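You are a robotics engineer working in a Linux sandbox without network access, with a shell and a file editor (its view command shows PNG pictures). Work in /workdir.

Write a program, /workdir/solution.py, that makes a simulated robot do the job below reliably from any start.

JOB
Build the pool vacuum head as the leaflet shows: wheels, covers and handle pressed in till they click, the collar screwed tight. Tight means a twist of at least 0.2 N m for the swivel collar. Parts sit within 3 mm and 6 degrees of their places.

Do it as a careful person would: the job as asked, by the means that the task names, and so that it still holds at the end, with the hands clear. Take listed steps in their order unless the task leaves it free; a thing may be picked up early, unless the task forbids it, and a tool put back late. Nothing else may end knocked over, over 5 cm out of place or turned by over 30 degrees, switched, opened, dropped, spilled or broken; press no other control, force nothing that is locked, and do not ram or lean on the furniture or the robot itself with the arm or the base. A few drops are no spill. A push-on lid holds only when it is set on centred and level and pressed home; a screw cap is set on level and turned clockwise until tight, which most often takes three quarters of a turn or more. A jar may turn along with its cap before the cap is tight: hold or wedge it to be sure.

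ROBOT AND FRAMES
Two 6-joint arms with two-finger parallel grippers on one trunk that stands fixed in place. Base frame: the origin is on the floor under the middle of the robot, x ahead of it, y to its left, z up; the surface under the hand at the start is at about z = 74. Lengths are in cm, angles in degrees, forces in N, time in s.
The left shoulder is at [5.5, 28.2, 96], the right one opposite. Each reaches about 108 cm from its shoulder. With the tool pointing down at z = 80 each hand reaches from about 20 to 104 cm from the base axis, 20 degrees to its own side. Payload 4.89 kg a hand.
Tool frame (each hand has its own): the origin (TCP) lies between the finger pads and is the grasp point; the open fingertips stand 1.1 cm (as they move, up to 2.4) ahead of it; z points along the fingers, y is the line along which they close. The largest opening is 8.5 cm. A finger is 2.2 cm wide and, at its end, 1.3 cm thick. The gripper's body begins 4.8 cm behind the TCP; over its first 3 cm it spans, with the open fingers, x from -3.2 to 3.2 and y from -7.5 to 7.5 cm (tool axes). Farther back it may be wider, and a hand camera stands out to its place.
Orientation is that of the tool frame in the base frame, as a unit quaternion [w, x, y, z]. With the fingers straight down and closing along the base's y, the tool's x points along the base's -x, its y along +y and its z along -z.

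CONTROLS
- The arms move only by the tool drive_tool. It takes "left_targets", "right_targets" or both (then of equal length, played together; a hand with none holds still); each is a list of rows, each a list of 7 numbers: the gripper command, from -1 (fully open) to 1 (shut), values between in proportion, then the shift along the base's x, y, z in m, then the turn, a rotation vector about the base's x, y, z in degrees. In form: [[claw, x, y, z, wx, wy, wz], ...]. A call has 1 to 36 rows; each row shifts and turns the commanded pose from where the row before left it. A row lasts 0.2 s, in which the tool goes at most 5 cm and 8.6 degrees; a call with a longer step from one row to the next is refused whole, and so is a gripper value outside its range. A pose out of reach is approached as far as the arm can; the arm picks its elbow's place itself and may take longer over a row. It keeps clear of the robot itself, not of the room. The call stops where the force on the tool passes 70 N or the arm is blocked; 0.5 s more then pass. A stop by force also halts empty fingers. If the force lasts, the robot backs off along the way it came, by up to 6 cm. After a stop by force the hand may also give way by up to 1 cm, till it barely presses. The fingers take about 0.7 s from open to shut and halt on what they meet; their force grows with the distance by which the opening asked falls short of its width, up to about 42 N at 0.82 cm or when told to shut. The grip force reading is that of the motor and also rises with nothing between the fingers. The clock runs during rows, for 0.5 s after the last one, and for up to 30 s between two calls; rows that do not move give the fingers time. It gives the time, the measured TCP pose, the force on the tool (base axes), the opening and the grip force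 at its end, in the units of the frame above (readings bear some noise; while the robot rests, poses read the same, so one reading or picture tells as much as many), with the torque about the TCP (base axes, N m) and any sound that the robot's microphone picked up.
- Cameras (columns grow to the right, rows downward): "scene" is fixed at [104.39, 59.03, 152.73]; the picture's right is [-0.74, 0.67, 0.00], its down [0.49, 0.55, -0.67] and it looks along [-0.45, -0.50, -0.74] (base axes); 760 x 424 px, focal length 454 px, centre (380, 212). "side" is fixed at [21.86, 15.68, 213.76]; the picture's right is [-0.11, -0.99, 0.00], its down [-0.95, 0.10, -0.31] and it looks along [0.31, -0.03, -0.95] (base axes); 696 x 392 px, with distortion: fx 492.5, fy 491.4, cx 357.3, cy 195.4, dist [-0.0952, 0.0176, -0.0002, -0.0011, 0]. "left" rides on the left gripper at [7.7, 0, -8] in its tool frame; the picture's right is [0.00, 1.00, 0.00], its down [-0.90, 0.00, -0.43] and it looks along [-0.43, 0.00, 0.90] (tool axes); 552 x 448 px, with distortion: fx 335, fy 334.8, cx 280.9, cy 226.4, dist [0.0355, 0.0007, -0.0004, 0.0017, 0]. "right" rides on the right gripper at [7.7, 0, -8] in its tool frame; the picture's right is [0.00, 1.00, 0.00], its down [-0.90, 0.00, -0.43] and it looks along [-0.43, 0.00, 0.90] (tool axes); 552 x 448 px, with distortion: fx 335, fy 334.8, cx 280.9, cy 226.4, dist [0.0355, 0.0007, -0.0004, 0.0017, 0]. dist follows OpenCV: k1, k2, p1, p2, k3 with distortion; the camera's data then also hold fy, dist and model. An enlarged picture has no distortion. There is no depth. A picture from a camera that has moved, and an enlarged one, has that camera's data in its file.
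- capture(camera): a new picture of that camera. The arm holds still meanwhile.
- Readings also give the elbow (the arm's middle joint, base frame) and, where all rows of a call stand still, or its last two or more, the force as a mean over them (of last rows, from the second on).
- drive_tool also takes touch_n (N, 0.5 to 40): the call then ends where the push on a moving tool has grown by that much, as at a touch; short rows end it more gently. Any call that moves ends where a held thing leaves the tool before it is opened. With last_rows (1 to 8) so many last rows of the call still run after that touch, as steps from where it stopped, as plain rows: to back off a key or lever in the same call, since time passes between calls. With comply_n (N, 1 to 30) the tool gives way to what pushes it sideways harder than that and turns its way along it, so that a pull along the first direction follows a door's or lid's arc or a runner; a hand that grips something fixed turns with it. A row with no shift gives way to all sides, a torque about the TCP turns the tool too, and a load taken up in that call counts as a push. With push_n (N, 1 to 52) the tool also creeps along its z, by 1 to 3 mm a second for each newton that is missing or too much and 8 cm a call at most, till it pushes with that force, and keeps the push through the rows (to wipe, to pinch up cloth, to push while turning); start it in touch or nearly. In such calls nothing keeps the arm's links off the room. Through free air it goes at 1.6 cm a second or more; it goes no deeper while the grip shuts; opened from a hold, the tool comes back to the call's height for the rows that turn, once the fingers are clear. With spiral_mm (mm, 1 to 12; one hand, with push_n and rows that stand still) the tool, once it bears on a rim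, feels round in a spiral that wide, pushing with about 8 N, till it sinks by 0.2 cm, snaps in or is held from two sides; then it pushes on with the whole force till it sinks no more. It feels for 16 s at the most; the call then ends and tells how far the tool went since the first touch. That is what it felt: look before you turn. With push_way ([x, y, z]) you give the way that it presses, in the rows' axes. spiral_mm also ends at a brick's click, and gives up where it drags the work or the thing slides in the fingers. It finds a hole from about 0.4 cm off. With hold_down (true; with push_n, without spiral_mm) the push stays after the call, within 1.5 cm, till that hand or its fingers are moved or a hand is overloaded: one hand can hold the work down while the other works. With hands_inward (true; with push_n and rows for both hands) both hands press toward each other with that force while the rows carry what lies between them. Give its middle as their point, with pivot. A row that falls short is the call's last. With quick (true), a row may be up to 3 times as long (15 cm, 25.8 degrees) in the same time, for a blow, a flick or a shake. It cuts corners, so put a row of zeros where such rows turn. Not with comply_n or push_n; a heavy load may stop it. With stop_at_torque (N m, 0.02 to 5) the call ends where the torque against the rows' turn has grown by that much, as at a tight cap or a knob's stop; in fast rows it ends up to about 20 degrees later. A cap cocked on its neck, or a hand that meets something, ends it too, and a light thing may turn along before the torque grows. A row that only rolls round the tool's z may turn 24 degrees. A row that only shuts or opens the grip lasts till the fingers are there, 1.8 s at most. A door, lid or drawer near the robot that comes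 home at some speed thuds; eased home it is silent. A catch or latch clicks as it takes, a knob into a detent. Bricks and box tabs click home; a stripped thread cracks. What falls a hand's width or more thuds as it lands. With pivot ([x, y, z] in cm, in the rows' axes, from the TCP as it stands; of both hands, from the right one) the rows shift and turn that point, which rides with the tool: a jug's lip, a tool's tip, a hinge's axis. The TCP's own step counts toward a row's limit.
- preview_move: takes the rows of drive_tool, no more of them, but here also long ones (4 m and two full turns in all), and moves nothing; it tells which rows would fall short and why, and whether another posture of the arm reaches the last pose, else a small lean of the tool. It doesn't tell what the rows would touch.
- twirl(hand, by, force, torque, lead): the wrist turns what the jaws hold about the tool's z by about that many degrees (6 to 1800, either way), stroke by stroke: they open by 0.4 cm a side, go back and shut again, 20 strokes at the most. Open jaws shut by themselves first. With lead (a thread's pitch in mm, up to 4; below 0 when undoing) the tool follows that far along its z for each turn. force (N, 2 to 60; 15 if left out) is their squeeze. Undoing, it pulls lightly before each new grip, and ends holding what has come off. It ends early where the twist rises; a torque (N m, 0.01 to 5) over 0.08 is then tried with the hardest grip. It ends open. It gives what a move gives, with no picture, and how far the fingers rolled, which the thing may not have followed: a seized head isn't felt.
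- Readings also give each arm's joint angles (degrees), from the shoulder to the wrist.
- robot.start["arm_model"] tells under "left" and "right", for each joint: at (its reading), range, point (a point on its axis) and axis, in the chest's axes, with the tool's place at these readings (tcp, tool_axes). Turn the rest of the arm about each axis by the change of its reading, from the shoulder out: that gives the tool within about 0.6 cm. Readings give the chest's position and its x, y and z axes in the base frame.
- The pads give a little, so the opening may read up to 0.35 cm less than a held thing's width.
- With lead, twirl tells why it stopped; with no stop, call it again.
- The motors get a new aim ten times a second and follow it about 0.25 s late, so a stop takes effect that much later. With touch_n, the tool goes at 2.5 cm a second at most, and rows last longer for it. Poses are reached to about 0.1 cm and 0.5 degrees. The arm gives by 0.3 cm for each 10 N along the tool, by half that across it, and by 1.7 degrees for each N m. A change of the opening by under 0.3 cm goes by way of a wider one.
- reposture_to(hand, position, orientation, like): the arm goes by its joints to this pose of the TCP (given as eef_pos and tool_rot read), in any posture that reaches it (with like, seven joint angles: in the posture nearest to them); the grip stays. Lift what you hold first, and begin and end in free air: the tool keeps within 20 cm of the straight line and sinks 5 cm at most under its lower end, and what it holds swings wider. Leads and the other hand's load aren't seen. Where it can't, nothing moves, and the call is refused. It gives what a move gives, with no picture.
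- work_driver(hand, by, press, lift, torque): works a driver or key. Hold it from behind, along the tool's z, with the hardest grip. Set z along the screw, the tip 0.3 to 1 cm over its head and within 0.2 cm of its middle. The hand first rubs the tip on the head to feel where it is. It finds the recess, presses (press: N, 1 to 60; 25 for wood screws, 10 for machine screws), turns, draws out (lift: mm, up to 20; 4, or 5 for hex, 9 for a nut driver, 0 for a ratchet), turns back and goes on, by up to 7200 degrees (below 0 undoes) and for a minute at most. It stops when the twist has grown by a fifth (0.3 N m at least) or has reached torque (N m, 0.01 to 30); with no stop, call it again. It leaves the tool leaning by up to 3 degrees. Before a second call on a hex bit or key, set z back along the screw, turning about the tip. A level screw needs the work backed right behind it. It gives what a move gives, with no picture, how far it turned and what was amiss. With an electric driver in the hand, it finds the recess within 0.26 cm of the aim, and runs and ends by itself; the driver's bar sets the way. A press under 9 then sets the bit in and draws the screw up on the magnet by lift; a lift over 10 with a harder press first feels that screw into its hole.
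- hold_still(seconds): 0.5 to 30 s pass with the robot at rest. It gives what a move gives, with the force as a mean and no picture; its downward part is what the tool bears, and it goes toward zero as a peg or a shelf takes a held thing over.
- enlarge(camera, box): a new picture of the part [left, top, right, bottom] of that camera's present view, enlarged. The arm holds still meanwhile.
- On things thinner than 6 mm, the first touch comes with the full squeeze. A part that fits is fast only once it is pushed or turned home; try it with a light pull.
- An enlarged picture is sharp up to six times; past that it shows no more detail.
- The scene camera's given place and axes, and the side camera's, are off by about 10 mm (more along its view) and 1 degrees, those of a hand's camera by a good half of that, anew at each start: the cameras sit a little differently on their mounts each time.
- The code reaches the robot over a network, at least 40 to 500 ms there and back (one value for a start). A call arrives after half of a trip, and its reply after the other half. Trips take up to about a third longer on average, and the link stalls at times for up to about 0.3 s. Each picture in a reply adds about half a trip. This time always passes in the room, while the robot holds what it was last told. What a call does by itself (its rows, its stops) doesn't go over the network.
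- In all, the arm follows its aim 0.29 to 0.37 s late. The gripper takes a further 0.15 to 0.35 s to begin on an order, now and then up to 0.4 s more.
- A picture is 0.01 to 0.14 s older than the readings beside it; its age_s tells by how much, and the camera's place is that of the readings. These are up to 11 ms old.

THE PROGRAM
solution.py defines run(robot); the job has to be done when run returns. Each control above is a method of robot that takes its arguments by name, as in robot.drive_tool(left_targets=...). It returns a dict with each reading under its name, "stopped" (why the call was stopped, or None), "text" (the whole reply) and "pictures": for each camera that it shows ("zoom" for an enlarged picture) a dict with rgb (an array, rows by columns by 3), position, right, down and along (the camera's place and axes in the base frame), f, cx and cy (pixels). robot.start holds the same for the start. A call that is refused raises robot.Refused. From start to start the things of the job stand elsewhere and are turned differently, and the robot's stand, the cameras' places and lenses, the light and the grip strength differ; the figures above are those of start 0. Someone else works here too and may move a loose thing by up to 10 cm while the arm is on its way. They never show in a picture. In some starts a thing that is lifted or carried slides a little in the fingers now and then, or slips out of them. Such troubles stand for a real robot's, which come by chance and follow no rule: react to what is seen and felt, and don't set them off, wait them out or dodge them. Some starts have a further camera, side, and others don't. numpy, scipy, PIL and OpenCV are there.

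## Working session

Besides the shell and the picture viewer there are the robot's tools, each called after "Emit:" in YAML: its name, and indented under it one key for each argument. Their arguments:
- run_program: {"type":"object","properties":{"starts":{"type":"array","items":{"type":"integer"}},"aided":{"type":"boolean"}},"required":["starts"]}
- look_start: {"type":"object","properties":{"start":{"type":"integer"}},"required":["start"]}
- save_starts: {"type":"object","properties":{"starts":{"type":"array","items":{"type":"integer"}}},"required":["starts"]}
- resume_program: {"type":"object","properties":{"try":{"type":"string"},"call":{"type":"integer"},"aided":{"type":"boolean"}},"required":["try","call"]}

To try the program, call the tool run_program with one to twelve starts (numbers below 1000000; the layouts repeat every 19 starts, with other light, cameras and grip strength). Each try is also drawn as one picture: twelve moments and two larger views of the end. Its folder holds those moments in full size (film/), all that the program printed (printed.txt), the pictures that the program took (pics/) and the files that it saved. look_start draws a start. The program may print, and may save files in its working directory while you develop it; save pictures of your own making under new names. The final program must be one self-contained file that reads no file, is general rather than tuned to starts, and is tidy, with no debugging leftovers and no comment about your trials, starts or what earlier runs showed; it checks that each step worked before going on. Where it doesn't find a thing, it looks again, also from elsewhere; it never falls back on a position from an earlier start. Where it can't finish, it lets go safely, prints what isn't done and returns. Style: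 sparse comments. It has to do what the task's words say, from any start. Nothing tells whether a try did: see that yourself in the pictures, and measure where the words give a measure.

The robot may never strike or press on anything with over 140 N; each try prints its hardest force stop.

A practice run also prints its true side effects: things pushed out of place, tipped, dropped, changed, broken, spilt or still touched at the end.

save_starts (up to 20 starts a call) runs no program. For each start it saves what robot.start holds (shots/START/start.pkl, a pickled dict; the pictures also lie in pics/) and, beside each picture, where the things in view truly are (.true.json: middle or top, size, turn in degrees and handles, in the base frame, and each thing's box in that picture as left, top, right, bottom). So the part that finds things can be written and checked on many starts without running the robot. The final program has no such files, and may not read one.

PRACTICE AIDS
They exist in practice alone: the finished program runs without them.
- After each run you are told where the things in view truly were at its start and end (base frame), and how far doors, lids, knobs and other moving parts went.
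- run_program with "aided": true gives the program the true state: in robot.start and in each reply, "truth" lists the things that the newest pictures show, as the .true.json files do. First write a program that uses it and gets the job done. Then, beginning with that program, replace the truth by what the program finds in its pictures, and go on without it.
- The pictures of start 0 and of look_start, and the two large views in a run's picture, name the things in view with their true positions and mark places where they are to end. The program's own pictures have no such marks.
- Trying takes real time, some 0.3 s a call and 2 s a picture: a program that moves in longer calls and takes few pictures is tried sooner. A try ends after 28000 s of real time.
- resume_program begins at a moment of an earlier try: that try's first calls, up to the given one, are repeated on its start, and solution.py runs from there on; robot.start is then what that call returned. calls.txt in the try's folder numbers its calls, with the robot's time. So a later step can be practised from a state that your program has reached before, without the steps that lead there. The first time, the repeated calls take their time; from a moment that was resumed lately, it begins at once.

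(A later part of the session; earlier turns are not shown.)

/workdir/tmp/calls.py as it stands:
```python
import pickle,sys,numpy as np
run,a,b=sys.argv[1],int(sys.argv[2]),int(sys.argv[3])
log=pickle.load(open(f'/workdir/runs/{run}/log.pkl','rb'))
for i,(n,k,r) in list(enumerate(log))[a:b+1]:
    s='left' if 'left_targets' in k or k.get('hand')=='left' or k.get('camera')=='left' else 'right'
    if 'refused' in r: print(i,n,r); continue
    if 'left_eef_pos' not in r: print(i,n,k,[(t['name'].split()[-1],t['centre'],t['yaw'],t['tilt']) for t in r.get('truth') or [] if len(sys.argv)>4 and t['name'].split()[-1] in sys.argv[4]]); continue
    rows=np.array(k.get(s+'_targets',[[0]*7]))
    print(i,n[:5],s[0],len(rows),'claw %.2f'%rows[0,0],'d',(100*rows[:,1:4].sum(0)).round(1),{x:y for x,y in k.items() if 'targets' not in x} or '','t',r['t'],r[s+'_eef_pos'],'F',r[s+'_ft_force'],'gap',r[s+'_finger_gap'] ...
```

Emit:
run_program:
  starts: [2,5,9,14,15,17]
  aided: true

```text
start 2: the program ran to its end; ended at 297 s after 153 calls; force stops 0; side effects: none; picture: runs/015_start2/film.png
truly, at the start (base frame, cm): vacuum plate middle [73.9, -3.1, 75.8], turned -92.0 degrees; steel weight middle [70.7, -42.5, 74.9], turned 121.0 degrees; steel weight middle [62.3, -25.4, 74.9], turned 28.0 degrees; steel weight middle [87.2, -46.9, 74.9], turned -138.0 degrees; steel weight middle [70.2, -23.5, 74.9], turned -178.0 degrees; hose swivel middle [93.7, 0.4, 76.0], turned 13.0 degrees; vacuum wheel middle [79.9, 37.1, 76.0], turned -107.0 degrees; vacuum wheel middle [60.1, 21.9, 76.0], turned -51.0 degrees; vacuum wheel middle [87.3, -6.5, 76.0], turned 93.0 degrees; vacuum wheel middle [95.5, 12.5, 76.0], turned 16.0 degrees; weight cover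 middle [80.1, -31.2, 75.1], turned -139.0 degrees; weight cover middle [68.6, -34.9, 75.1], turned 4.0 degrees; swivel collar middle [90.5, -33.7, 74.9], turned 108.0 degrees; pole handle middle [72.2, 32.6, 79.9], turned -124.0 degrees; parts holder middle [78.8, 21.0, 74.6], turned -90.0 degrees
truly, at the end (base frame, cm): vacuum plate middle [74.1, -2.9, 75.8], turned -92.0 degrees; steel weight middle [70.7, -42.5, 74.9], turned 121.0 degrees; steel weight middle [62.3, -25.4, 74.9], turned 28.0 degrees; steel weight middle [87.2, -46.9, 74.9], turned -138.0 degrees; steel weight middle [70.2, -23.5, 74.9], turned -178.0 degrees; hose swivel middle [76.8, -3.1, 78.5], turned -18.0 degrees; vacuum wheel middle [91.9, 41.2, 76.0], turned -77.0 degrees; vacuum wheel middle [60.1, 21.9, 76.0], turned -51.0 degrees; vacuum wheel middle [87.3, -6.5, 76.0], turned 93.0 degrees; vacuum wheel middle [95.5, 12.5, 76.0], turned 16.0 degrees; weight cover middle [80.1, -31.2, 75.1], turned -139.0 degrees; weight cover middle [68.6, -34.9, 75.1], turned 4.0 degrees; swivel collar middle [90.5, -33.7, 74.9], turned 108.0 degrees; pole handle middle [68.9, -2.8, 81.3], turned -90.0 degrees
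handle: it would not go in
Not done: fitting the wheel, fitting the weight, fitting the cover, fitting the collar, tightening the collar
calls 154 cpu 35 wall 440 t 296.9

start 5: the program ran to its end; ended at 228 s after 113 calls; force stops 0; side effects: none; picture: runs/015_start5/film.png
truly, at the start (base frame, cm): vacuum plate middle [66.3, -21.8, 75.8], turned -90.0 degrees; steel weight middle [60.3, -58.0, 74.9], turned 24.0 degrees; steel weight middle [85.7, -27.1, 74.9], turned -164.0 degrees; steel weight middle [55.7, -24.7, 74.9], turned -110.0 degrees; steel weight middle [61.5, -45.0, 74.9], turned 131.0 degrees; hose swivel middle [97.0, -23.6, 76.0], turned 69.0 degrees; vacuum wheel middle [74.3, 20.9, 76.0], turned 15.0 degrees; vacuum wheel middle [79.0, -3.9, 76.0], turned 12.0 degrees; vacuum wheel middle [58.9, 2.6, 76.0], turned -20.0 degrees; vacuum wheel middle [90.2, -4.6, 76.0], turned -53.0 degrees; weight cover middle [90.7, -36.2, 75.1], turned 170.0 degrees; weight cover middle [83.4, -57.9, 75.1], turned -2.0 degrees; swivel collar middle [82.2, -19.1, 74.9], turned -136.0 degrees; pole handle middle [81.3, -33.5, 79.9], turned -129.0 degrees; parts holder middle [73.8, 6.0, 74.6], turned -90.0 degrees
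truly, at the end (base frame, cm): vacuum plate middle [66.1, -21.9, 75.8], turned -90.0 degrees; steel weight middle [60.3, -58.0, 74.9], turned 24.0 degrees; steel weight middle [85.7, -27.1, 74.9], turned -164.0 degrees; steel weight middle [55.7, -24.7, 74.9], turned -110.0 degrees; steel weight middle [61.5, -45.0, 74.9], turned 131.0 degrees; hose swivel middle [68.7, -21.9, 78.5], turned -70.0 degrees; vacuum wheel middle [74.3, 20.9, 76.0], turned 15.0 degrees; vacuum wheel middle [79.0, -3.9, 76.0], turned 12.0 degrees; vacuum wheel middle [58.9, 2.6, 76.0], turned -20.0 degrees; vacuum wheel middle [90.2, -4.6, 76.0], turned -53.0 degrees; weight cover middle [90.7, -36.2, 75.1], turned 170.0 degrees; weight cover middle [83.4, -57.9, 75.1], turned -2.0 degrees; swivel collar middle [82.2, -19.1, 74.9], turned -136.0 degrees; pole handle middle [60.9, -21.9, 81.3], turned -91.0 degrees
Not done: fitting the wheel, fitting the weight, fitting the cover, fitting the collar, tightening the collar
calls 114 cpu 27 wall 312 t 228.4

start 9: the program ran to its end; ended at 247 s after 109 calls; force stops 0; side effects: none; picture: runs/015_start9/film.png
truly, at the start (base frame, cm): vacuum plate middle [75.4, 0.9, 75.8], turned -90.0 degrees; steel weight middle [70.6, -48.2, 74.9], turned -101.0 degrees; steel weight middle [80.8, -42.7, 74.9], turned -37.0 degrees; steel weight middle [63.0, -39.8, 74.9], turned 109.0 degrees; steel weight middle [89.6, -28.5, 74.9], turned -17.0 degrees; hose swivel middle [93.9, 6.8, 76.0], turned 165.0 degrees; vacuum wheel middle [65.4, 38.5, 76.0], turned -96.0 degrees; vacuum wheel middle [89.0, 13.8, 76.0], turned 158.0 degrees; vacuum wheel middle [63.0, 16.7, 76.0], turned 126.0 degrees; vacuum wheel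 middle [91.8, -7.6, 76.0], turned 83.0 degrees; weight cover middle [79.6, -23.3, 75.1], turned 60.0 degrees; weight cover middle [98.2, -24.2, 75.1], turned 5.0 degrees; swivel collar middle [69.1, -24.1, 74.9], turned -99.0 degrees; pole handle middle [64.0, 24.1, 79.9], turned -113.0 degrees; parts holder middle [78.8, 26.0, 74.6], turned -90.0 degrees
truly, at the end (base frame, cm): vacuum plate middle [75.3, 0.9, 75.8], turned -90.0 degrees; steel weight middle [70.6, -48.2, 74.9], turned -101.0 degrees; steel weight middle [80.8, -42.7, 74.9], turned -37.0 degrees; steel weight middle [63.0, -39.8, 74.9], turned 109.0 degrees; steel weight middle [89.6, -28.5, 74.9], turned -17.0 degrees; hose swivel middle [78.0, 0.9, 78.5], turned -144.0 degrees; vacuum wheel middle [65.4, 38.5, 76.0], turned -96.0 degrees; vacuum wheel middle [89.0, 13.8, 76.0], turned 158.0 degrees; vacuum wheel middle [63.0, 16.7, 76.0], turned 126.0 degrees; vacuum wheel middle [91.8, -7.6, 76.0], turned 83.0 degrees; weight cover middle [79.6, -23.3, 75.1], turned 60.0 degrees; weight cover middle [98.2, -24.2, 75.1], turned 5.0 degrees; swivel collar middle [69.1, -24.1, 74.9], turned -99.0 degrees; pole handle middle [70.1, 0.9, 81.3], turned -90.0 degrees
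Not done: fitting the wheel, fitting the weight, fitting the cover, fitting the collar, tightening the collar
calls 110 cpu 30 wall 328 t 246.7

start 14: the program ran to its end; ended at 346 s after 169 calls; force stops 0; side effects: none; picture: runs/015_start14/film.png
truly, at the start (base frame, cm): vacuum plate middle [72.7, -12.9, 75.8], turned -93.0 degrees; steel weight middle [67.1, -35.4, 74.9], turned 127.0 degrees; steel weight middle [87.5, -49.6, 74.9], turned -109.0 degrees; steel weight middle [85.5, -40.4, 74.9], turned -15.0 degrees; steel weight middle [60.8, -13.7, 74.9], turned -92.0 degrees; hose swivel middle [63.1, 10.1, 76.0], turned -164.0 degrees; vacuum wheel middle [93.1, 16.7, 76.0], turned -159.0 degrees; vacuum wheel middle [85.6, 2.1, 76.0], turned 0.0 degrees; vacuum wheel middle [91.1, -16.4, 76.0], turned 58.0 degrees; vacuum wheel middle [90.9, 27.7, 76.0], turned -109.0 degrees; weight cover middle [79.5, -53.6, 75.1], turned 152.0 degrees; weight cover middle [66.7, -47.3, 75.1], turned 37.0 degrees; swivel collar middle [89.3, -28.7, 74.9], turned 92.0 degrees; pole handle middle [92.0, 5.9, 79.9], turned -13.0 degrees; parts holder middle [78.8, 16.0, 74.6], turned -90.0 degrees
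truly, at the end (base frame, cm): vacuum plate middle [72.7, -12.9, 75.8], turned -93.0 degrees; steel weight middle [67.1, -35.4, 74.9], turned 127.0 degrees; steel weight middle [87.5, -49.6, 74.9], turned -109.0 degrees; steel weight middle [85.5, -40.4, 74.9], turned -15.0 degrees; steel weight middle [60.8, -13.7, 74.9], turned -92.0 degrees; hose swivel middle [75.4, -13.0, 78.5], turned 128.0 degrees; vacuum wheel middle [93.1, 16.7, 76.0], turned -159.0 degrees; vacuum wheel middle [80.2, -29.6, 76.0], turned -7.0 degrees; vacuum wheel middle [91.1, -16.4, 76.0], turned 58.0 degrees; vacuum wheel middle [90.9, 27.7, 76.0], turned -109.0 degrees; weight cover middle [79.5, -53.6, 75.1], turned 152.0 degrees; weight cover middle [66.7, -47.3, 75.1], turned 37.0 degrees; swivel collar middle [89.3, -28.7, 74.9], turned 92.0 degrees; pole handle middle [67.5, -12.7, 81.3], turned 88.0 degrees
handle: it would not go in
Not done: fitting the wheel, fitting the weight, fitting the cover, fitting the collar, tightening the collar
calls 170 cpu 34 wall 475 t 346.4

start 15: the program ran to its end; ended at 928 s after 430 calls; force stops 0; side effects: vac handle on the floor; picture: runs/015_start15/film.png
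truly, at the start (base frame, cm): vacuum plate middle [58.0, -2.0, 75.8], turned -90.0 degrees; steel weight middle [53.0, -33.9, 74.9], turned -157.0 degrees; steel weight middle [52.2, -26.0, 74.9], turned 57.0 degrees; steel weight middle [86.3, -14.1, 74.9], turned 97.0 degrees; steel weight middle [71.0, -10.0, 74.9], turned 132.0 degrees; hose swivel middle [84.5, 23.3, 76.0], turned -170.0 degrees; vacuum wheel middle [82.1, 13.5, 76.0], turned -175.0 degrees; vacuum wheel middle [71.5, 37.4, 76.0], turned 1.0 degrees; vacuum wheel middle [74.0, -2.2, 76.0], turned 136.0 degrees; vacuum wheel middle [46.5, 9.7, 76.0], turned -32.0 degrees; weight cover middle [66.7, -26.5, 75.1], turned -174.0 degrees; weight cover middle [80.4, -23.6, 75.1], turned -42.0 degrees; swivel collar middle [71.8, 14.7, 74.9], turned -32.0 degrees; pole handle middle [51.9, 35.1, 79.9], turned -96.0 degrees; parts holder middle [63.8, 26.0, 74.6], turned -90.0 degrees
truly, at the end (base frame, cm): vacuum plate middle [58.0, -2.0, 75.8], turned -90.0 degrees; steel weight middle [53.0, -33.9, 74.9], turned -157.0 degrees; steel weight middle [52.2, -26.0, 74.9], turned 57.0 degrees; steel weight middle [86.3, -14.1, 74.9], turned 97.0 degrees; steel weight middle [71.0, -10.0, 74.9], turned 132.0 degrees; hose swivel middle [60.5, -2.0, 78.5], turned -170.0 degrees; vacuum wheel middle [82.1, 13.5, 76.0], turned -175.0 degrees; vacuum wheel middle [71.5, 37.4, 76.0], turned 1.0 degrees; vacuum wheel middle [74.0, -2.2, 76.0], turned 136.0 degrees; vacuum wheel middle [46.5, 9.7, 76.0], turned -32.0 degrees; weight cover middle [66.7, -26.5, 75.1], turned -174.0 degrees; weight cover middle [80.4, -23.6, 75.1], turned -42.0 degrees; swivel collar middle [71.8, 14.7, 74.9], turned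 -32.0 degrees; pole handle middle [35.5, 32.2, 1.3], turned -103.0 degrees
topple drive_tool was refused: row 5 steps farther than a row can; nothing moved
swivel: the fingers did not close on it
handle: none is to be seen
handle: none is to be seen
handle: none is to be seen
handle: none is to be seen
handle: none is to be seen
handle: none is to be seen
handle: none is to be seen
Not done: fitting the wheel, fitting the weight, fitting the cover, fitting the collar, tightening the collar, fitting the handle
calls 431 cpu 111 wall 1174 t 928.0

start 17: the program ran to its end; ended at 246 s after 104 calls; force stops 0; side effects: none; picture: runs/015_start17/film.png
truly, at the start (base frame, cm): vacuum plate middle [50.6, -3.4, 75.8], turned -88.0 degrees; steel weight middle [46.0, -23.1, 74.9], turned -171.0 degrees; steel weight middle [47.9, -43.1, 74.9], turned 42.0 degrees; steel weight middle [73.0, -35.2, 74.9], turned -92.0 degrees; steel weight middle [64.9, -24.8, 74.9], turned 15.0 degrees; hose swivel middle [76.0, -9.1, 76.0], turned 154.0 degrees; vacuum wheel middle [47.1, 30.0, 76.0], turned -103.0 degrees; vacuum wheel middle [78.9, 14.1, 76.0], turned -64.0 degrees; vacuum wheel middle [64.4, -3.1, 76.0], turned -103.0 degrees; vacuum wheel middle [77.8, 8.0, 76.0], turned -174.0 degrees; weight cover middle [45.7, -32.8, 75.1], turned 180.0 degrees; weight cover middle [76.5, -21.7, 75.1], turned -81.0 degrees; swivel collar middle [64.6, -17.2, 74.9], turned 113.0 degrees; pole handle middle [72.8, -0.5, 79.9], turned -58.0 degrees; parts holder middle [58.8, 21.0, 74.6], turned -90.0 degrees
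truly, at the end (base frame, cm): vacuum plate middle [50.6, -3.4, 75.8], turned -88.0 degrees; steel weight middle [46.0, -23.1, 74.9], turned -171.0 degrees; steel weight middle [47.9, -43.1, 74.9], turned 42.0 degrees; steel weight middle [73.0, -35.2, 74.9], turned -92.0 degrees; steel weight middle [64.9, -24.8, 74.9], turned 15.0 degrees; hose swivel middle [53.2, -3.3, 78.5], turned 29.0 degrees; vacuum wheel middle [47.1, 30.0, 76.0], turned -103.0 degrees; vacuum wheel middle [79.1, 14.2, 76.0], turned -67.0 degrees; vacuum wheel middle [64.4, -3.1, 76.0], turned -103.0 degrees; vacuum wheel middle [77.7, 10.6, 76.0], turned 178.0 degrees; weight cover middle [45.7, -32.8, 75.1], turned 180.0 degrees; weight cover middle [76.5, -21.7, 75.1], turned -81.0 degrees; swivel collar middle [64.6, -17.2, 74.9], turned 113.0 degrees; pole handle middle [78.1, 3.8, 75.3], turned -47.0 degrees
handle: there is no way to take hold of it
handle: there is no way to take hold of it
handle: there is no way to take hold of it
handle: there is no way to take hold of it
handle: there is no way to take hold of it
handle: there is no way to take hold of it
handle: there is no way to take hold of it
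Not done: fitting the wheel, fitting the weight, fitting the cover, fitting the collar, tightening the collar, fitting the handle
calls 105 cpu 91 wall 377 t 245.5
```

```bash
cd /workdir; for s in 2 14 15 17 5 9; do echo "=== $s"; grep -v '^  plate\|^calib\|^fixture' runs/015_start$s/debug.txt | cut -c1-190 | awk 'NR>13' | grep -v "^seed.*\[(0\.[01]" | head -48; done | head -230
```

```text
=== 2
  refine [0.67 0.67] [0.11 0.02] -0.0
  gap 3.66 [-0.02 -0.07  0.02]
  held [0.84 0.81 0.77 0.77] [-0.1  -0.01  0.08 -0.    0.   -0.  ] [-0.1  -0.01  0.08 -0.    0.   -0.  ]
DROP swivel [([76.6, -51.2, 75.9], -87.0, 93)]
seed [ 76.76 -51.23] 3 [(0.47, 'swivel'), (0.38, 'swivel'), (0.22, 'swivel'), (0.22, 'swivel')]
relay swivel right [ 76.38 -51.21  76.16] [ 88.89 -21.15  76.  ] call 56
  refine [0.53 0.43] [0.06 0.03] -0.01
  gap 3.68 [-0.03 -0.06 -0.08]
  held [0.46 0.42 0.54 0.73] [-0.03 -0.   -0.05 -0.   -0.   -0.  ] [-0.11  0.04  0.2   0.07 -6.28  0.14]
swivel right [ 88.89 -21.15  76.  ] cost 0.09 lean 0.0 0.05 t 140.2 call 67
  refine [0.33 0.58] [0.34 0.2 ] -0.0
  gap 3.68 [-0.03 -0.06 -0.14]
  held [0.81 0.77 0.73 0.74] [-0.16  0.    0.   -0.    0.   -0.  ] [-0.16  0.    0.    0.03 -0.01 15.  ]
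  lowered -0.07 [ 0.01  0.02 -0.07] [-1.0, -0.7, 0.3] 
  seated swivel [0.67 0.67] [0.04 0.  ] [0.04 0.74]
  refine [0.72 0.72] [0.02 0.05] 1.34
  gap 2.69 [-0.04 -0.11 -0.04]
DROP handle [([82.3, 34.0, 75.3], 51.0, 90)]
seed [84.12 31.84] 3 [(0.46, 'handle'), (0.45, 'handle'), (0.44, 'handle'), (0.41, 'handle'), (0.41, 'handle'), (0.4, 'handle'), (0.38, 'handle'), (0.38, 'handle'), (0.28, 'handle')]
handle left [82.79 33.51 75.56] cost 90.71 lean 30.0 60.0 t 193.2 call 97
  refine [0.42 0.52] [-0.44  0.35] 1.33
  gap 2.68 [ 0.05 -0.02  0.05]
  held [0.59 0.52 0.52 0.37] [ 0.07  0.08  0.13 -6.68  0.    3.82] [  0.07   0.08   0.13 -14.19   0.01   8.12]
  held [0.62 0.59 0.53 0.42] [ 0.01  0.03  0.02  0.73 -0.   -0.42] [  0.01   0.02   0.02 -17.1    0.01   9.91]
  lowered 2.32 [-0.04  0.03  2.32] [0.3, -0.5, 1.1] 
  held [0.62 0.59 0.54 0.54] [ 0.01 -0.04  0.01 -4.4   0.01  2.54] [ 0.01 -0.04  0.01 -8.6   0.01  4.97]
  lowered 2.32 [-0.06  0.02  2.32] [0.6, 0.5, 0.5] 
  held [0.57 0.53 0.5  0.38] [-0.02  0.03 -0.03 -8.62 -0.02  4.98] [-0.02  0.03 -0.03  5.94  0.01 -3.43]
  held [0.57 0.53 0.49 0.38] [-0.    0.04 -0.   -1.31 -0.    0.76] [ 0.    0.04  0.01 12.94  0.04 -7.53]
  lowered 2.28 [-0.01  0.08  2.28] [0.0, -0.3, 0.4] 
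  held [0.58 0.54 0.51 0.38] [-0.02 -0.05 -0.03 -0.88 -0.    0.51] [-0.02 -0.05 -0.03  8.39  0.   -4.89]
  lowered 2.32 [-0.03 -0.03  2.32] [0.1, 1.1, 1.0] 
!! handle: it would not go in call 126
gone wheel [80.03 36.98 76.  ]
  held [0.54 0.49 0.47 0.41] [ 0.02  0.03  0.03 12.9  -0.08 -7.39] [  0.03   0.04   0.04 -11.68   0.07   6.69]
seed [91.95 41.2 ] 1 [(0.47, 'wheel'), (0.41, 'wheel'), (0.26, 'wheel'), (0.23, 'wheel'), (0.23, 'wheel'), (0.22, 'wheel')]
handle left [68.22 35.95 79.9 ] cost 1.7 lean 0.0 0.0 t 264.2 call 138
  refine [0.5  0.53] [ 0.18 -0.06] 31.98
  gap 2.66 [ 0.01 -0.02  0.01]
  held [0.36 0.59 0.28 0.31] [-0.25 -0.04  0.   -0.   -0.    1.66] [ -0.21  -0.04  -0.    -0.     0.   -25.09]
  held [0.7  0.67 0.64 0.6 ] [ 0.    0.01 -0.    0.01  0.01  3.29] [ 0.    0.01 -0.    0.01  0.01  3.29]
  lowered 0.1 [0.02 0.03 0.1 ] [0.0, 0.8, 0.5] 
  press 10 [-0.02  0.01 -0.02] [-1.5, -0.3, 1.8] snap
!! Not done: fitting the wheel, fitting the weight, fitting the cover, fitting the collar, tightening the collar call 154
=== 14
  refine [0.73 0.73] [ 0.14 -0.03] -0.0
  gap 3.66 [-0.03  0.09  0.01]
  held [0.82 0.79 0.75 0.6 ] [-0.05 -0.16 -0.08  0.03  0.   -0.02] [-0.05 -0.16 -0.08  0.03  0.   -0.02]
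DROP swivel [([69.6, 31.7, 75.9], -143.0, 93)]
seed [69.42 31.72] 3 [(0.46, 'swivel'), (0.4, 'swivel'), (0.16, 'swivel'), (0.15, 'swivel')]
relay swivel left [69.55 31.57 76.15] [63.67 14.14 76.  ] call 57
  refine [0.56 0.5 ] [ 0.06 -0.01] 0.05
  gap 3.66 [-0.03 -0.14 -0.11]
  held [0.57 0.52 0.56 0.79] [-0.04  0.04 -0.05  0.   -0.    0.  ] [ 0.02  0.05  0.09  0.07 -6.29  0.09]
swivel left [63.67 14.14 76.  ] cost 0.83 lean 0.0 0.06 t 139.0 call 68
  refine [0.71 0.71] [-0.02 -0.04] 0.0
  gap 3.65 [ 0.02 -0.16 -0.15]
  held [0.74 0.71 0.67 0.52] [-0.05  0.04 -0.    0.    0.   -0.  ] [-0.05  0.04 -0.    0.02 -0.   -5.  ]
  lowered 0.32 [-0.01 -0.14  0.32] [0.9, -0.6, -0.2] 
  held [0.75 0.72 0.69 0.69] [-0.01  0.   -0.    0.    0.    0.  ] [-0.01  0.   -0.    0.04  0.01 15.  ]
  lowered -0.04 [ 0.02  0.06 -0.04] [-0.3, -0.5, 0.8] 
  seated swivel [0.75 0.76] [0.1 0. ] [0.1  0.32]
  refine [0.62 0.62] [-0.11  0.04] 1.7
  gap 2.76 [0.04 0.02 0.08]
DROP handle [([84.0, 6.5, 75.3], 106.0, 90)]
gone wheel [85.65  2.21 76.  ]
seed [83.53  6.44] 3 [(0.61, 'handle'), (0.56, 'handle'), (0.54, 'handle'), (0.5, 'handle'), (0.43, 'handle'), (0.4, 'handle'), (0.38, 'handle'), (0.35, 'handle'), (0.35, 'handle')]
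seed [ 80.1  -29.96] 2 [(0.45, 'wheel'), (0.45, 'wheel'), (0.26, 'wheel'), (0.25, 'wheel'), (0.25, 'wheel'), (0.24, 'wheel'), (0.22, 'wheel')]
handle left [83.97  6.42 75.35] cost 86.19 lean 40.0 50.0 t 245.9 call 121
  refine [0.63 0.63] [-0.15  0.05] 0.18
  gap 2.68 [ 0.07 -0.02 -0.28]
  held [0.63 0.6  0.53 0.54] [-0.13 -0.07  0.16  4.93 -0.01  4.14] [-0.13 -0.07  0.16  4.93 -0.01  4.15]
  held [0.58 0.66 0.51 0.53] [ 0.02 -0.03 -0.03  0.25  0.    0.21] [ 0.07 -0.01 -0.09 -6.52 -0.03 -5.47]
  held [0.64 0.62 0.56 0.53] [ 0.03 -0.02 -0.04 -0.95 -0.   -0.8 ] [ 0.03 -0.02 -0.03 -0.86 -0.   -0.72]
  lowered 2.39 [ 0.05 -0.08  2.39] [0.7, 0.0, 0.2] 
  held [0.66 0.62 0.59 0.59] [ 0.  0. -0. -0.  0. -0.] [-0.05 -0.    0.06  7.34 -0.    6.15]
  lowered 2.39 [-0.09 -0.06  2.39] [0.5, -0.1, 1.1] 
  held [0.65 0.62 0.6  0.6 ] [ 0.   -0.01 -0.   -0.11  0.   -0.09] [ 0.   -0.01 -0.   -0.11  0.   -0.09]
  lowered 2.39 [-0.06  0.05  2.39] [0.2, -0.3, -0.4] 
  held [0.69 0.66 0.62 0.61] [-0.03 -0.01  0.03  0.12  0.    0.1 ] [-0.03 -0.01  0.03  0.12  0.    0.1 ]
  lowered 2.4 [0.01 0.05 2.4 ] [0.5, -0.1, 0.0] 
!! handle: it would not go in call 151
  held [0.59 0.56 0.55 0.57] [ 0.04 -0.03 -0.05 -0.28  0.   -0.24] [ 0.41 -0.02 -0.05  0.03 -7.33 -0.03]
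handle left [72.47 34.84 79.9 ] cost 1.31 lean 0.0 0.0 t 314.3 call 157
  refine [0.62 0.61] [-0.15 -0.13] -3.7
  gap 2.68 [ 0.01  0.01 -0.05]
  held [0.59 0.56 0.57 0.57] [-0.04  0.03 -0.   -0.   -0.01  0.89] [ 0.05  0.02 -0.22 -0.16  0.01  0.89]
  lowered -0.01 [-0.04  0.08 -0.01] [0.3, -0.6, -2.2] snap
!! Not done: fitting the wheel, fitting the weight, fitting the cover, fitting the collar, tightening the collar call 170
=== 15
  refine [0.62 0.62] [0.04 0.07] -0.0
  gap 3.66 [-0.14 -0.03 -0.06]
!! topple drive_tool was refused: row 5 steps farther than a row can; nothing moved call 44
  held [0.92 0.89 0.84 0.84] [ 0.   -0.1   0.01 -0.    0.   -0.  ] [  0.01  -0.1    0.01 -12.98   0.05   7.52]
swivel left [85.05 24.97 75.99] cost 0.15 lean 0.0 0.05 t 105.6 call 51
  refine [0.71 0.71] [0.04 0.  ] -0.0
  gap 0.0 [-0.04 -0.02 -0.03]
!! swivel: the fingers did not close on it call 56
seed [94.24 28.46] 1 [(0.66, 'swivel'), (0.35, 'swivel'), (0.28, 'swivel'), (0.21, 'swivel')]
swivel left [94.28 28.47 75.99] cost 1.83 lean 0.0 0.05 t 130.7 call 64
  refine [0.7 0.7] [0.06 0.04] -0.0
  gap 3.71 [ 0.    0.18 -0.14]
  held [0.79 0.77 0.72 0.56] [-0.04 -0.1   0.   -0.   -0.   -0.  ] [-0.03 -0.1   0.    0.01  0.03 10.  ]
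  lowered -0.03 [-0.04  0.02 -0.03] [0.4, -1.2, 1.1] 
  seated swivel [0.77 0.77] [0.05 0.  ] [0.06 0.11]
  refine [0.72 0.72] [ 0.09 -0.05] -0.63
  gap 2.68 [ 0.04  0.05 -0.  ]
DROP handle [([35.5, 32.2, 1.3], -103.0, 90)]
seed [ 77.3 -19.7] 1 [(0.27, 'handle'), (0.24, 'handle'), (0.13, 'handle'), (0.13, 'handle'), (0.12, 'handle'), (0.1, 'handle'), (0.06, 'handle'), (0.02, 'handle')]
seed [61.97 -5.85] 1 [(0.2, 'handle'), (0.17, 'handle'), (0.17, 'handle'), (0.17, 'handle'), (0.16, 'handle'), (0.15, 'handle'), (0.11, 'handle'), (0.09, 'handle')]
!! handle: none is to be seen call 149
seed [ 76.78 -20.29] 1 [(0.25, 'handle'), (0.19, 'handle'), (0.18, 'handle'), (0.17, 'handle'), (0.16, 'handle'), (0.15, 'handle'), (0.06, 'handle'), (0.03, 'handle')]
seed [48.97  7.24] 1 [(0.2, 'handle'), (0.19, 'handle'), (0.19, 'handle'), (0.19, 'handle'), (0.18, 'handle'), (0.17, 'handle'), (0.16, 'handle'), (0.16, 'handle')]
!! handle: none is to be seen call 205
seed [ 77.37 -19.89] 1 [(0.21, 'handle'), (0.16, 'handle'), (0.16, 'handle'), (0.14, 'handle'), (0.11, 'handle'), (0.06, 'handle'), (0.04, 'handle'), (0.02, 'handle')]
!! handle: none is to be seen call 242
seed [ 76.77 -20.44] 2 [(0.2, 'handle'), (0.15, 'handle'), (0.15, 'handle'), (0.12, 'handle'), (0.1, 'handle'), (0.1, 'handle'), (0.09, 'handle'), (0.08, 'handle'), (0.07, 'handle'), (0.07, 
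!! handle: none is to be seen call 299
seed [ 77.82 -19.46] 1 [(0.23, 'handle'), (0.22, 'handle'), (0.14, 'handle'), (0.14, 'handle'), (0.12, 'handle'), (0.1, 'handle'), (0.1, 'handle'), (0.05, 'handle')]
!! handle: none is to be seen call 336
seed [ 76.99 -20.12] 1 [(0.25, 'handle'), (0.14, 'handle'), (0.07, 'handle'), (0.07, 'handle'), (0.05, 'handle'), (0.05, 'handle'), (0.04, 'handle'), (0.04, 'handle')]
seed [48.85  6.82] 1 [(0.2, 'handle'), (0.19, 'handle'), (0.19, 'handle'), (0.19, 'handle'), (0.17, 'handle'), (0.15, 'handle'), (0.14, 'handle'), (0.14, 'handle')]
seed [62.12 -5.79] 1 [(0.2, 'handle'), (0.19, 'handle'), (0.16, 'handle'), (0.15, 'handle'), (0.15, 'handle'), (0.15, 'handle'), (0.12, 'handle'), (0.07, 'handle')]
!! handle: none is to be seen call 393
seed [ 77.51 -19.58] 1 [(0.22, 'handle'), (0.22, 'handle'), (0.1, 'handle'), (0.1, 'handle'), (0.09, 'handle'), (0.08, 'handle'), (0.07, 'handle'), (0.05, 'handle')]
!! handle: none is to be seen call 430
!! Not done: fitting the wheel, fitting the weight, fitting the cover, fitting the collar, tightening the collar, fitting the handle call 431
=== 17
seed [ 46.02 -22.76] 4 [(0.58, 'weight'), (0.58, 'weight')]
  refine [0.6 0.6] [-0.03  0.02] 0.0
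  gap 3.68 [ 0.12 -0.2   0.02]
  held [0.86 0.83 0.78 0.78] [-0.06  0.06 -0.09  0.02  0.   -0.01] [-0.06  0.06 -0.09  0.02  0.   -0.01]
DROP swivel [([59.2, -33.4, 76.0], -1.0, 93)]
seed [71.3  -3.67] 1 [(0.31, 'swivel'), (0.3, 'swivel'), (0.26, 'swivel'), (0.23, 'swivel')]
seed [ 59.31 -33.35] 3 [(0.51, 'swivel'), (0.38, 'swivel'), (0.22, 'swivel'), (0.2, 'swivel')]
relay swivel right [ 59.23 -33.58  76.16] [ 59.6  -51.42  76.01] call 64
  refine [0.54 0.54] [-0.02  0.01] 0.01
  gap 3.64 [-0.21 -0.06  0.07]
  held [0.52 0.5  0.55 0.78] [0.   0.02 0.   0.   0.   0.  ] [-0.06  0.03  0.32 -0.01 -5.93 -0.02]
swivel right [ 59.6  -51.42  76.01] cost 0.12 lean 0.0 0.07 t 159.8 call 75
  refine [0.6 0.6] [0.03 0.  ] 0.0
  gap 3.63 [ 0.02 -0.04 -0.03]
  held [0.76 0.73 0.7  0.7 ] [-0.01  0.04  0.   -0.   -0.   -0.  ] [ -0.01   0.04   0.     0.06  -0.03 -10.  ]
  lowered -0.03 [ 0.01 -0.03 -0.03] [-0.5, -0.5, 0.9] 
  seated swivel [0.66 0.68] [0.01 0.  ] [0.04 0.63]
  refine [0.65 0.65] [ 0.05 -0.1 ] -0.62
  gap 2.71 [-0.02 -0.15 -0.13]
DROP handle [([78.1, 3.8, 75.3], -47.0, 90)]
seed [77.72  3.27] 3 [(0.65, 'handle'), (0.43, 'handle'), (0.43, 'handle'), (0.4, 'handle'), (0.37, 'handle'), (0.35, 'handle'), (0.34, 'handle'), (0.33, 'handle'), (0.33, 'handle'), (0.32, 
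!! handle: there is no way to take hold of it call 104
!! handle: there is no way to take hold of it call 104
!! handle: there is no way to take hold of it call 104
!! handle: there is no way to take hold of it call 104
!! handle: there is no way to take hold of it call 104
!! handle: there is no way to take hold of it call 104
!! handle: there is no way to take hold of it call 104
!! Not done: fitting the wheel, fitting the weight, fitting the cover, fitting the collar, tightening the collar, fitting the handle call 105
=== 5
seed [ 61.54 -44.72] 4 [(0.72, 'weight'), (0.72, 'weight')]
  refine [0.51 0.51] [ 0.02 -0.08] -0.0
  gap 3.69 [-0.11  0.07 -0.06]
  held [0.8  0.77 0.71 0.72] [ 0.02  0.09  0.03  0.02  0.   -0.01] [ 0.02  0.09  0.03  0.02  0.   -0.01]
DROP swivel [([65.8, -66.7, 75.9], -29.0, 93)]
seed [ 65.9  -66.61] 3 [(0.48, 'swivel'), (0.36, 'swivel'), (0.22, 'swivel'), (0.19, 'swivel'), (0.15, 'swivel')]
relay swivel right [ 65.78 -66.79  76.19] [ 72.34 -48.76  76.04] call 62
  refine [0.55 0.56] [-0.09  0.01] 0.01
  gap 3.63 [-0.07  0.03  0.  ]
  held [0.57 0.54 0.61 0.77] [ 0.03  0.04  0.05 -0.   -0.   -0.  ] [-0.11  0.03  0.22 -0.02 -6.36 -0.03]
swivel right [ 72.34 -48.76  76.04] cost 0.17 lean 0.0 0.03 t 151.9 call 73
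  refine [0.72 0.72] [-0.01 -0.01] 0.0
  gap 3.69 [ 0.03 -0.02 -0.04]
  held [0.8  0.78 0.72 0.72] [-0.03  0.03  0.   -0.    0.    0.  ] [-0.03  0.03  0.   -0.02 -0.01 -5.  ]
  lowered -0.04 [-0.02 -0.04 -0.04] [-0.5, 0.1, 0.7] 
  seated swivel [0.74 0.75] [0.03 0.  ] [0.04 0.17]
  refine [0.68 0.68] [ 0.05 -0.05] -0.15
  gap 2.69 [-0.04 -0.05  0.06]
DROP handle [([82.0, -34.3, 79.9], -130.0, 3)]
  held [0.38 0.43 0.32 0.58] [-0.04  0.09  0.    0.   -0.    0.04] [-0.03  0.08  1.73 -0.17  6.53  0.01]
handle right [ 69.35 -66.73  79.94] cost 1.8 lean 0.0 0.0 t 201.5 call 101
  refine [0.72 0.72] [ 0.09 -0.23] 0.08
  gap 2.66 [ 0.04 -0.02  0.07]
  held [0.72 0.68 0.66 0.66] [-0.12  0.08 -0.    0.   -0.   -0.49] [-0.12  0.08 -0.    0.   -0.   -0.49]
  lowered 0.0 [-0.04 -0.05  0.  ] [0.7, 0.2, -1.5] snap
!! Not done: fitting the wheel, fitting the weight, fitting the cover, fitting the collar, tightening the collar call 114
=== 9
  refine [0.69 0.69] [-0.    0.08] 0.0
  gap 3.67 [-0.19  0.09  0.07]
  held [0.84 0.81 0.76 0.76] [-0.04  0.11 -0.05 -0.02  0.    0.02] [-0.04  0.11 -0.05 -0.02  0.    0.02]
DROP swivel [([72.2, -35.1, 76.0], -32.0, 93)]
seed [ 72.38 -34.94] 3 [(0.54, 'swivel'), (0.43, 'swivel'), (0.18, 'swivel'), (0.16, 'swivel')]
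relay swivel right [ 72.13 -35.29  76.14] [87.44  6.84 75.99] call 56
  refine [0.66 0.66] [0.02 0.14] -0.01
  gap 3.66 [0.12 0.12 0.06]
  held [0.61 0.57 0.56 0.79] [ 0.05  0.11  0.06  0.   -0.    0.  ] [-0.11  0.1   0.11  0.06 -6.86  0.08]
swivel left [87.44  6.84 75.99] cost 3.74 lean 0.0 0.05 t 155.3 call 67
  refine [0.42 0.67] [0.11 0.17] 0.0
  gap 3.62 [ 0.11 -0.08 -0.1 ]
  held [0.81 0.78 0.73 0.73] [-0.06 -0.05  0.   -0.    0.    0.  ] [-0.06 -0.05  0.   -0.   -0.02 -5.  ]
  lowered -0.04 [ 0.1   0.08 -0.04] [0.0, -1.0, 0.3] 
  seated swivel [0.7 0.7] [0.12 0.  ] [0.11 0.19]
  refine [0.75 0.75] [ 0.04 -0.07] 5.68
  gap 2.7 [ 0.18 -0.1   0.17]
DROP handle [([65.0, 23.8, 79.9], -113.0, 0)]
seed [65.27 23.89] 3 [(0.58, 'handle'), (0.58, 'handle'), (0.11, 'handle'), (0.09, 'handle'), (0.09, 'handle'), (0.09, 'handle'), (0.09, 'handle'), (0.07, 'handle'), (0.06, 'handle')]
handle left [65.11 23.77 79.89] cost 2.1 lean 0.0 0.0 t 214.3 call 97
  refine [0.74 0.74] [ 0.05 -0.05] 0.25
  gap 2.7 [0.07 0.06 0.12]
  held [0.77 0.74 0.69 0.69] [-0.05  0.06  0.   -0.    0.   -0.14] [-0.05  0.06  0.   -0.    0.   -0.14]
  lowered 0.01 [-0.08  0.07  0.01] [0.5, 0.9, -1.5] snap
!! Not done: fitting the wheel, fitting the weight, fitting the cover, fitting the collar, tightening the collar call 110
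```

```bash
cd /workdir; python3 tmp/calls.py 015_start14 121 140 handle | cut -c1-230; cat tmp/pics.py; ls runs/015_start14/pics | sed -n '50,80p' | tr '\n' ' '
```

```text
121 drive r 12 claw -1.00 d [-41.7 -35.   12.8]  t 250.4 [37.93, -53.93, 104.77] F [0.1, -0.3, 0.1] gap 8.53  
122 drive l 24 claw -0.06 d [ 44.4 -48.3 -20.5]  t 256.2 [82.32, 6.11, 84.65] F [0.1, -0.3, -0.5] gap 4.46  
123 capture {'camera': 'left'} [('handle', [84.0, 6.5, 75.3], 106.0, 90)]
124 drive l 3 claw -0.06 d [-0.2 -0.  -5.1]  t 258.2 [81.99, 6.17, 79.35] F [0.6, -1.0, -0.5] gap 4.46  
125 drive l 7 claw -0.06 d [-0.  -0.1 -2.6] {'touch_n': 4} t 260.5 [82.1, 5.94, 76.69] F [-0.2, 0.1, 0.4] gap 4.46  
126 drive l 1 claw 1.00 d [0. 0. 0.]  t 262.2 [82.09, 5.95, 76.68] F [0.1, -0.4, 0.5] gap 2.68  
127 drive l 14 claw 1.00 d [-13.6 -17.8  12.1]  t 266.9 [68.71, -11.89, 88.59] F [-0.1, 0.9, -1.1] gap 2.68  
128 capture {'camera': 'left'} [('handle', [67.7, -12.8, 86.6], 87.0, 0)]
129 drive l 2 claw 1.00 d [-0.1  0.   0.1]  t 269.9 [68.44, -11.87, 88.78] F [0.0, 0.0, -0.1] gap 2.68  
130 capture {'camera': 'left'} [('handle', [67.5, -12.9, 86.8], 94.0, 0)]
131 drive l 2 claw 1.00 d [ 0.1 -0.1  0.1]  t 271.9 [68.53, -11.96, 88.81] F [0.2, -0.3, -1.7] gap 2.68  
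132 capture {'camera': 'left'} [('handle', [67.5, -12.8, 86.8], 85.0, 0)]
133 drive l 7 claw 1.00 d [-0.1 -0.1 -3.2] {'touch_n': 4} t 274.8 [68.51, -12.08, 85.78] F [0.2, 0.3, 0.0] gap 2.68  
134 drive l 24 claw 1.00 d [-0.  -0.  -3.3] {'touch_n': 4} t 276.6 [68.49, -12.17, 85.49] F [0.7, 0.0, 0.2] gap 2.68  stopped in row 5 (left hand): the force on the tool changed by as much as was asked; the commanded pose now li
135 drive l 1 claw 1.00 d [0.  0.  0.5]  t 277.7 [68.52, -12.1, 85.93] F [-1.2, 0.4, 0.6] gap 2.68  
136 drive l 3 claw 1.00 d [-0.  0.  3.]  t 279.2 [68.46, -12.3, 88.87] F [-0.1, 0.1, -0.1] gap 2.68  
137 capture {'camera': 'left'} [('handle', [67.4, -13.1, 86.9], 84.0, 0)]
138 drive l 7 claw 1.00 d [ 0.   0.1 -3.2] {'touch_n': 4} t 282.2 [68.53, -12.11, 85.72] F [-0.3, 0.5, -0.9] gap 2.68  
139 drive l 24 claw 1.00 d [-0.   0.  -3.2] {'touch_n': 4} t 284.1 [68.36, -12.12, 85.49] F [0.5, -0.1, 1.1] gap 2.68  stopped in row 6 (left hand): the force on the tool changed by as much as was asked; the commanded pose now li
140 drive l 1 claw 1.00 d [0.  0.  0.5]  t 285.2 [68.26, -12.1, 85.92] F [-0.7, -1.0, -0.2] gap 2.68  
import sys,glob,numpy as np,cv2
from PIL import Image
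run=sys.argv[1]; idx=[int(x) for x in sys.argv[2].split(',')]
n=int(sys.argv[4]) if len(sys.argv)>4 else 3
w=1656//n if n>3 else 552; h=w*450//552
ims=[]
for i in idx:
    f=[x for x in sorted(glob.glob(f"{run}/pics/*.png")) if "/000_" not in x][i]
    im=cv2.resize(np.array(Image.open(f).convert('RGB')),(w,h),interpolation=cv2.INTER_AREA)
    cv2.putText(im,f.split('/')[-1][:-4],(5,18),0,0.5,(255,255,0),2); ims.append(im)
while len(ims)%n: ims.append(np.zeros_like(ims[0]))
Image.fromarray(np.vstack([np.hstack(ims[i:i+n]) for i in range(0,len(ims),n)])).save(sys.argv[3])
069_left.png 071_left.json 071_left.png 074_left.json 074_left.png 080_left.json 080_left.png 087_left.json 087_left.png 094_left.json 094_left.png 099_left.json 099_left.png 105_left.json 105_left.png 108_left.json 108_left.png 117_scene.json 117_scene.png 120_left.json 120_left.png 122_left.json 122_left.png 125_left.json 125_left.png 127_left.json 127_left.png 130_left.json 130_left.png 132_left.json 132_left.png 
```

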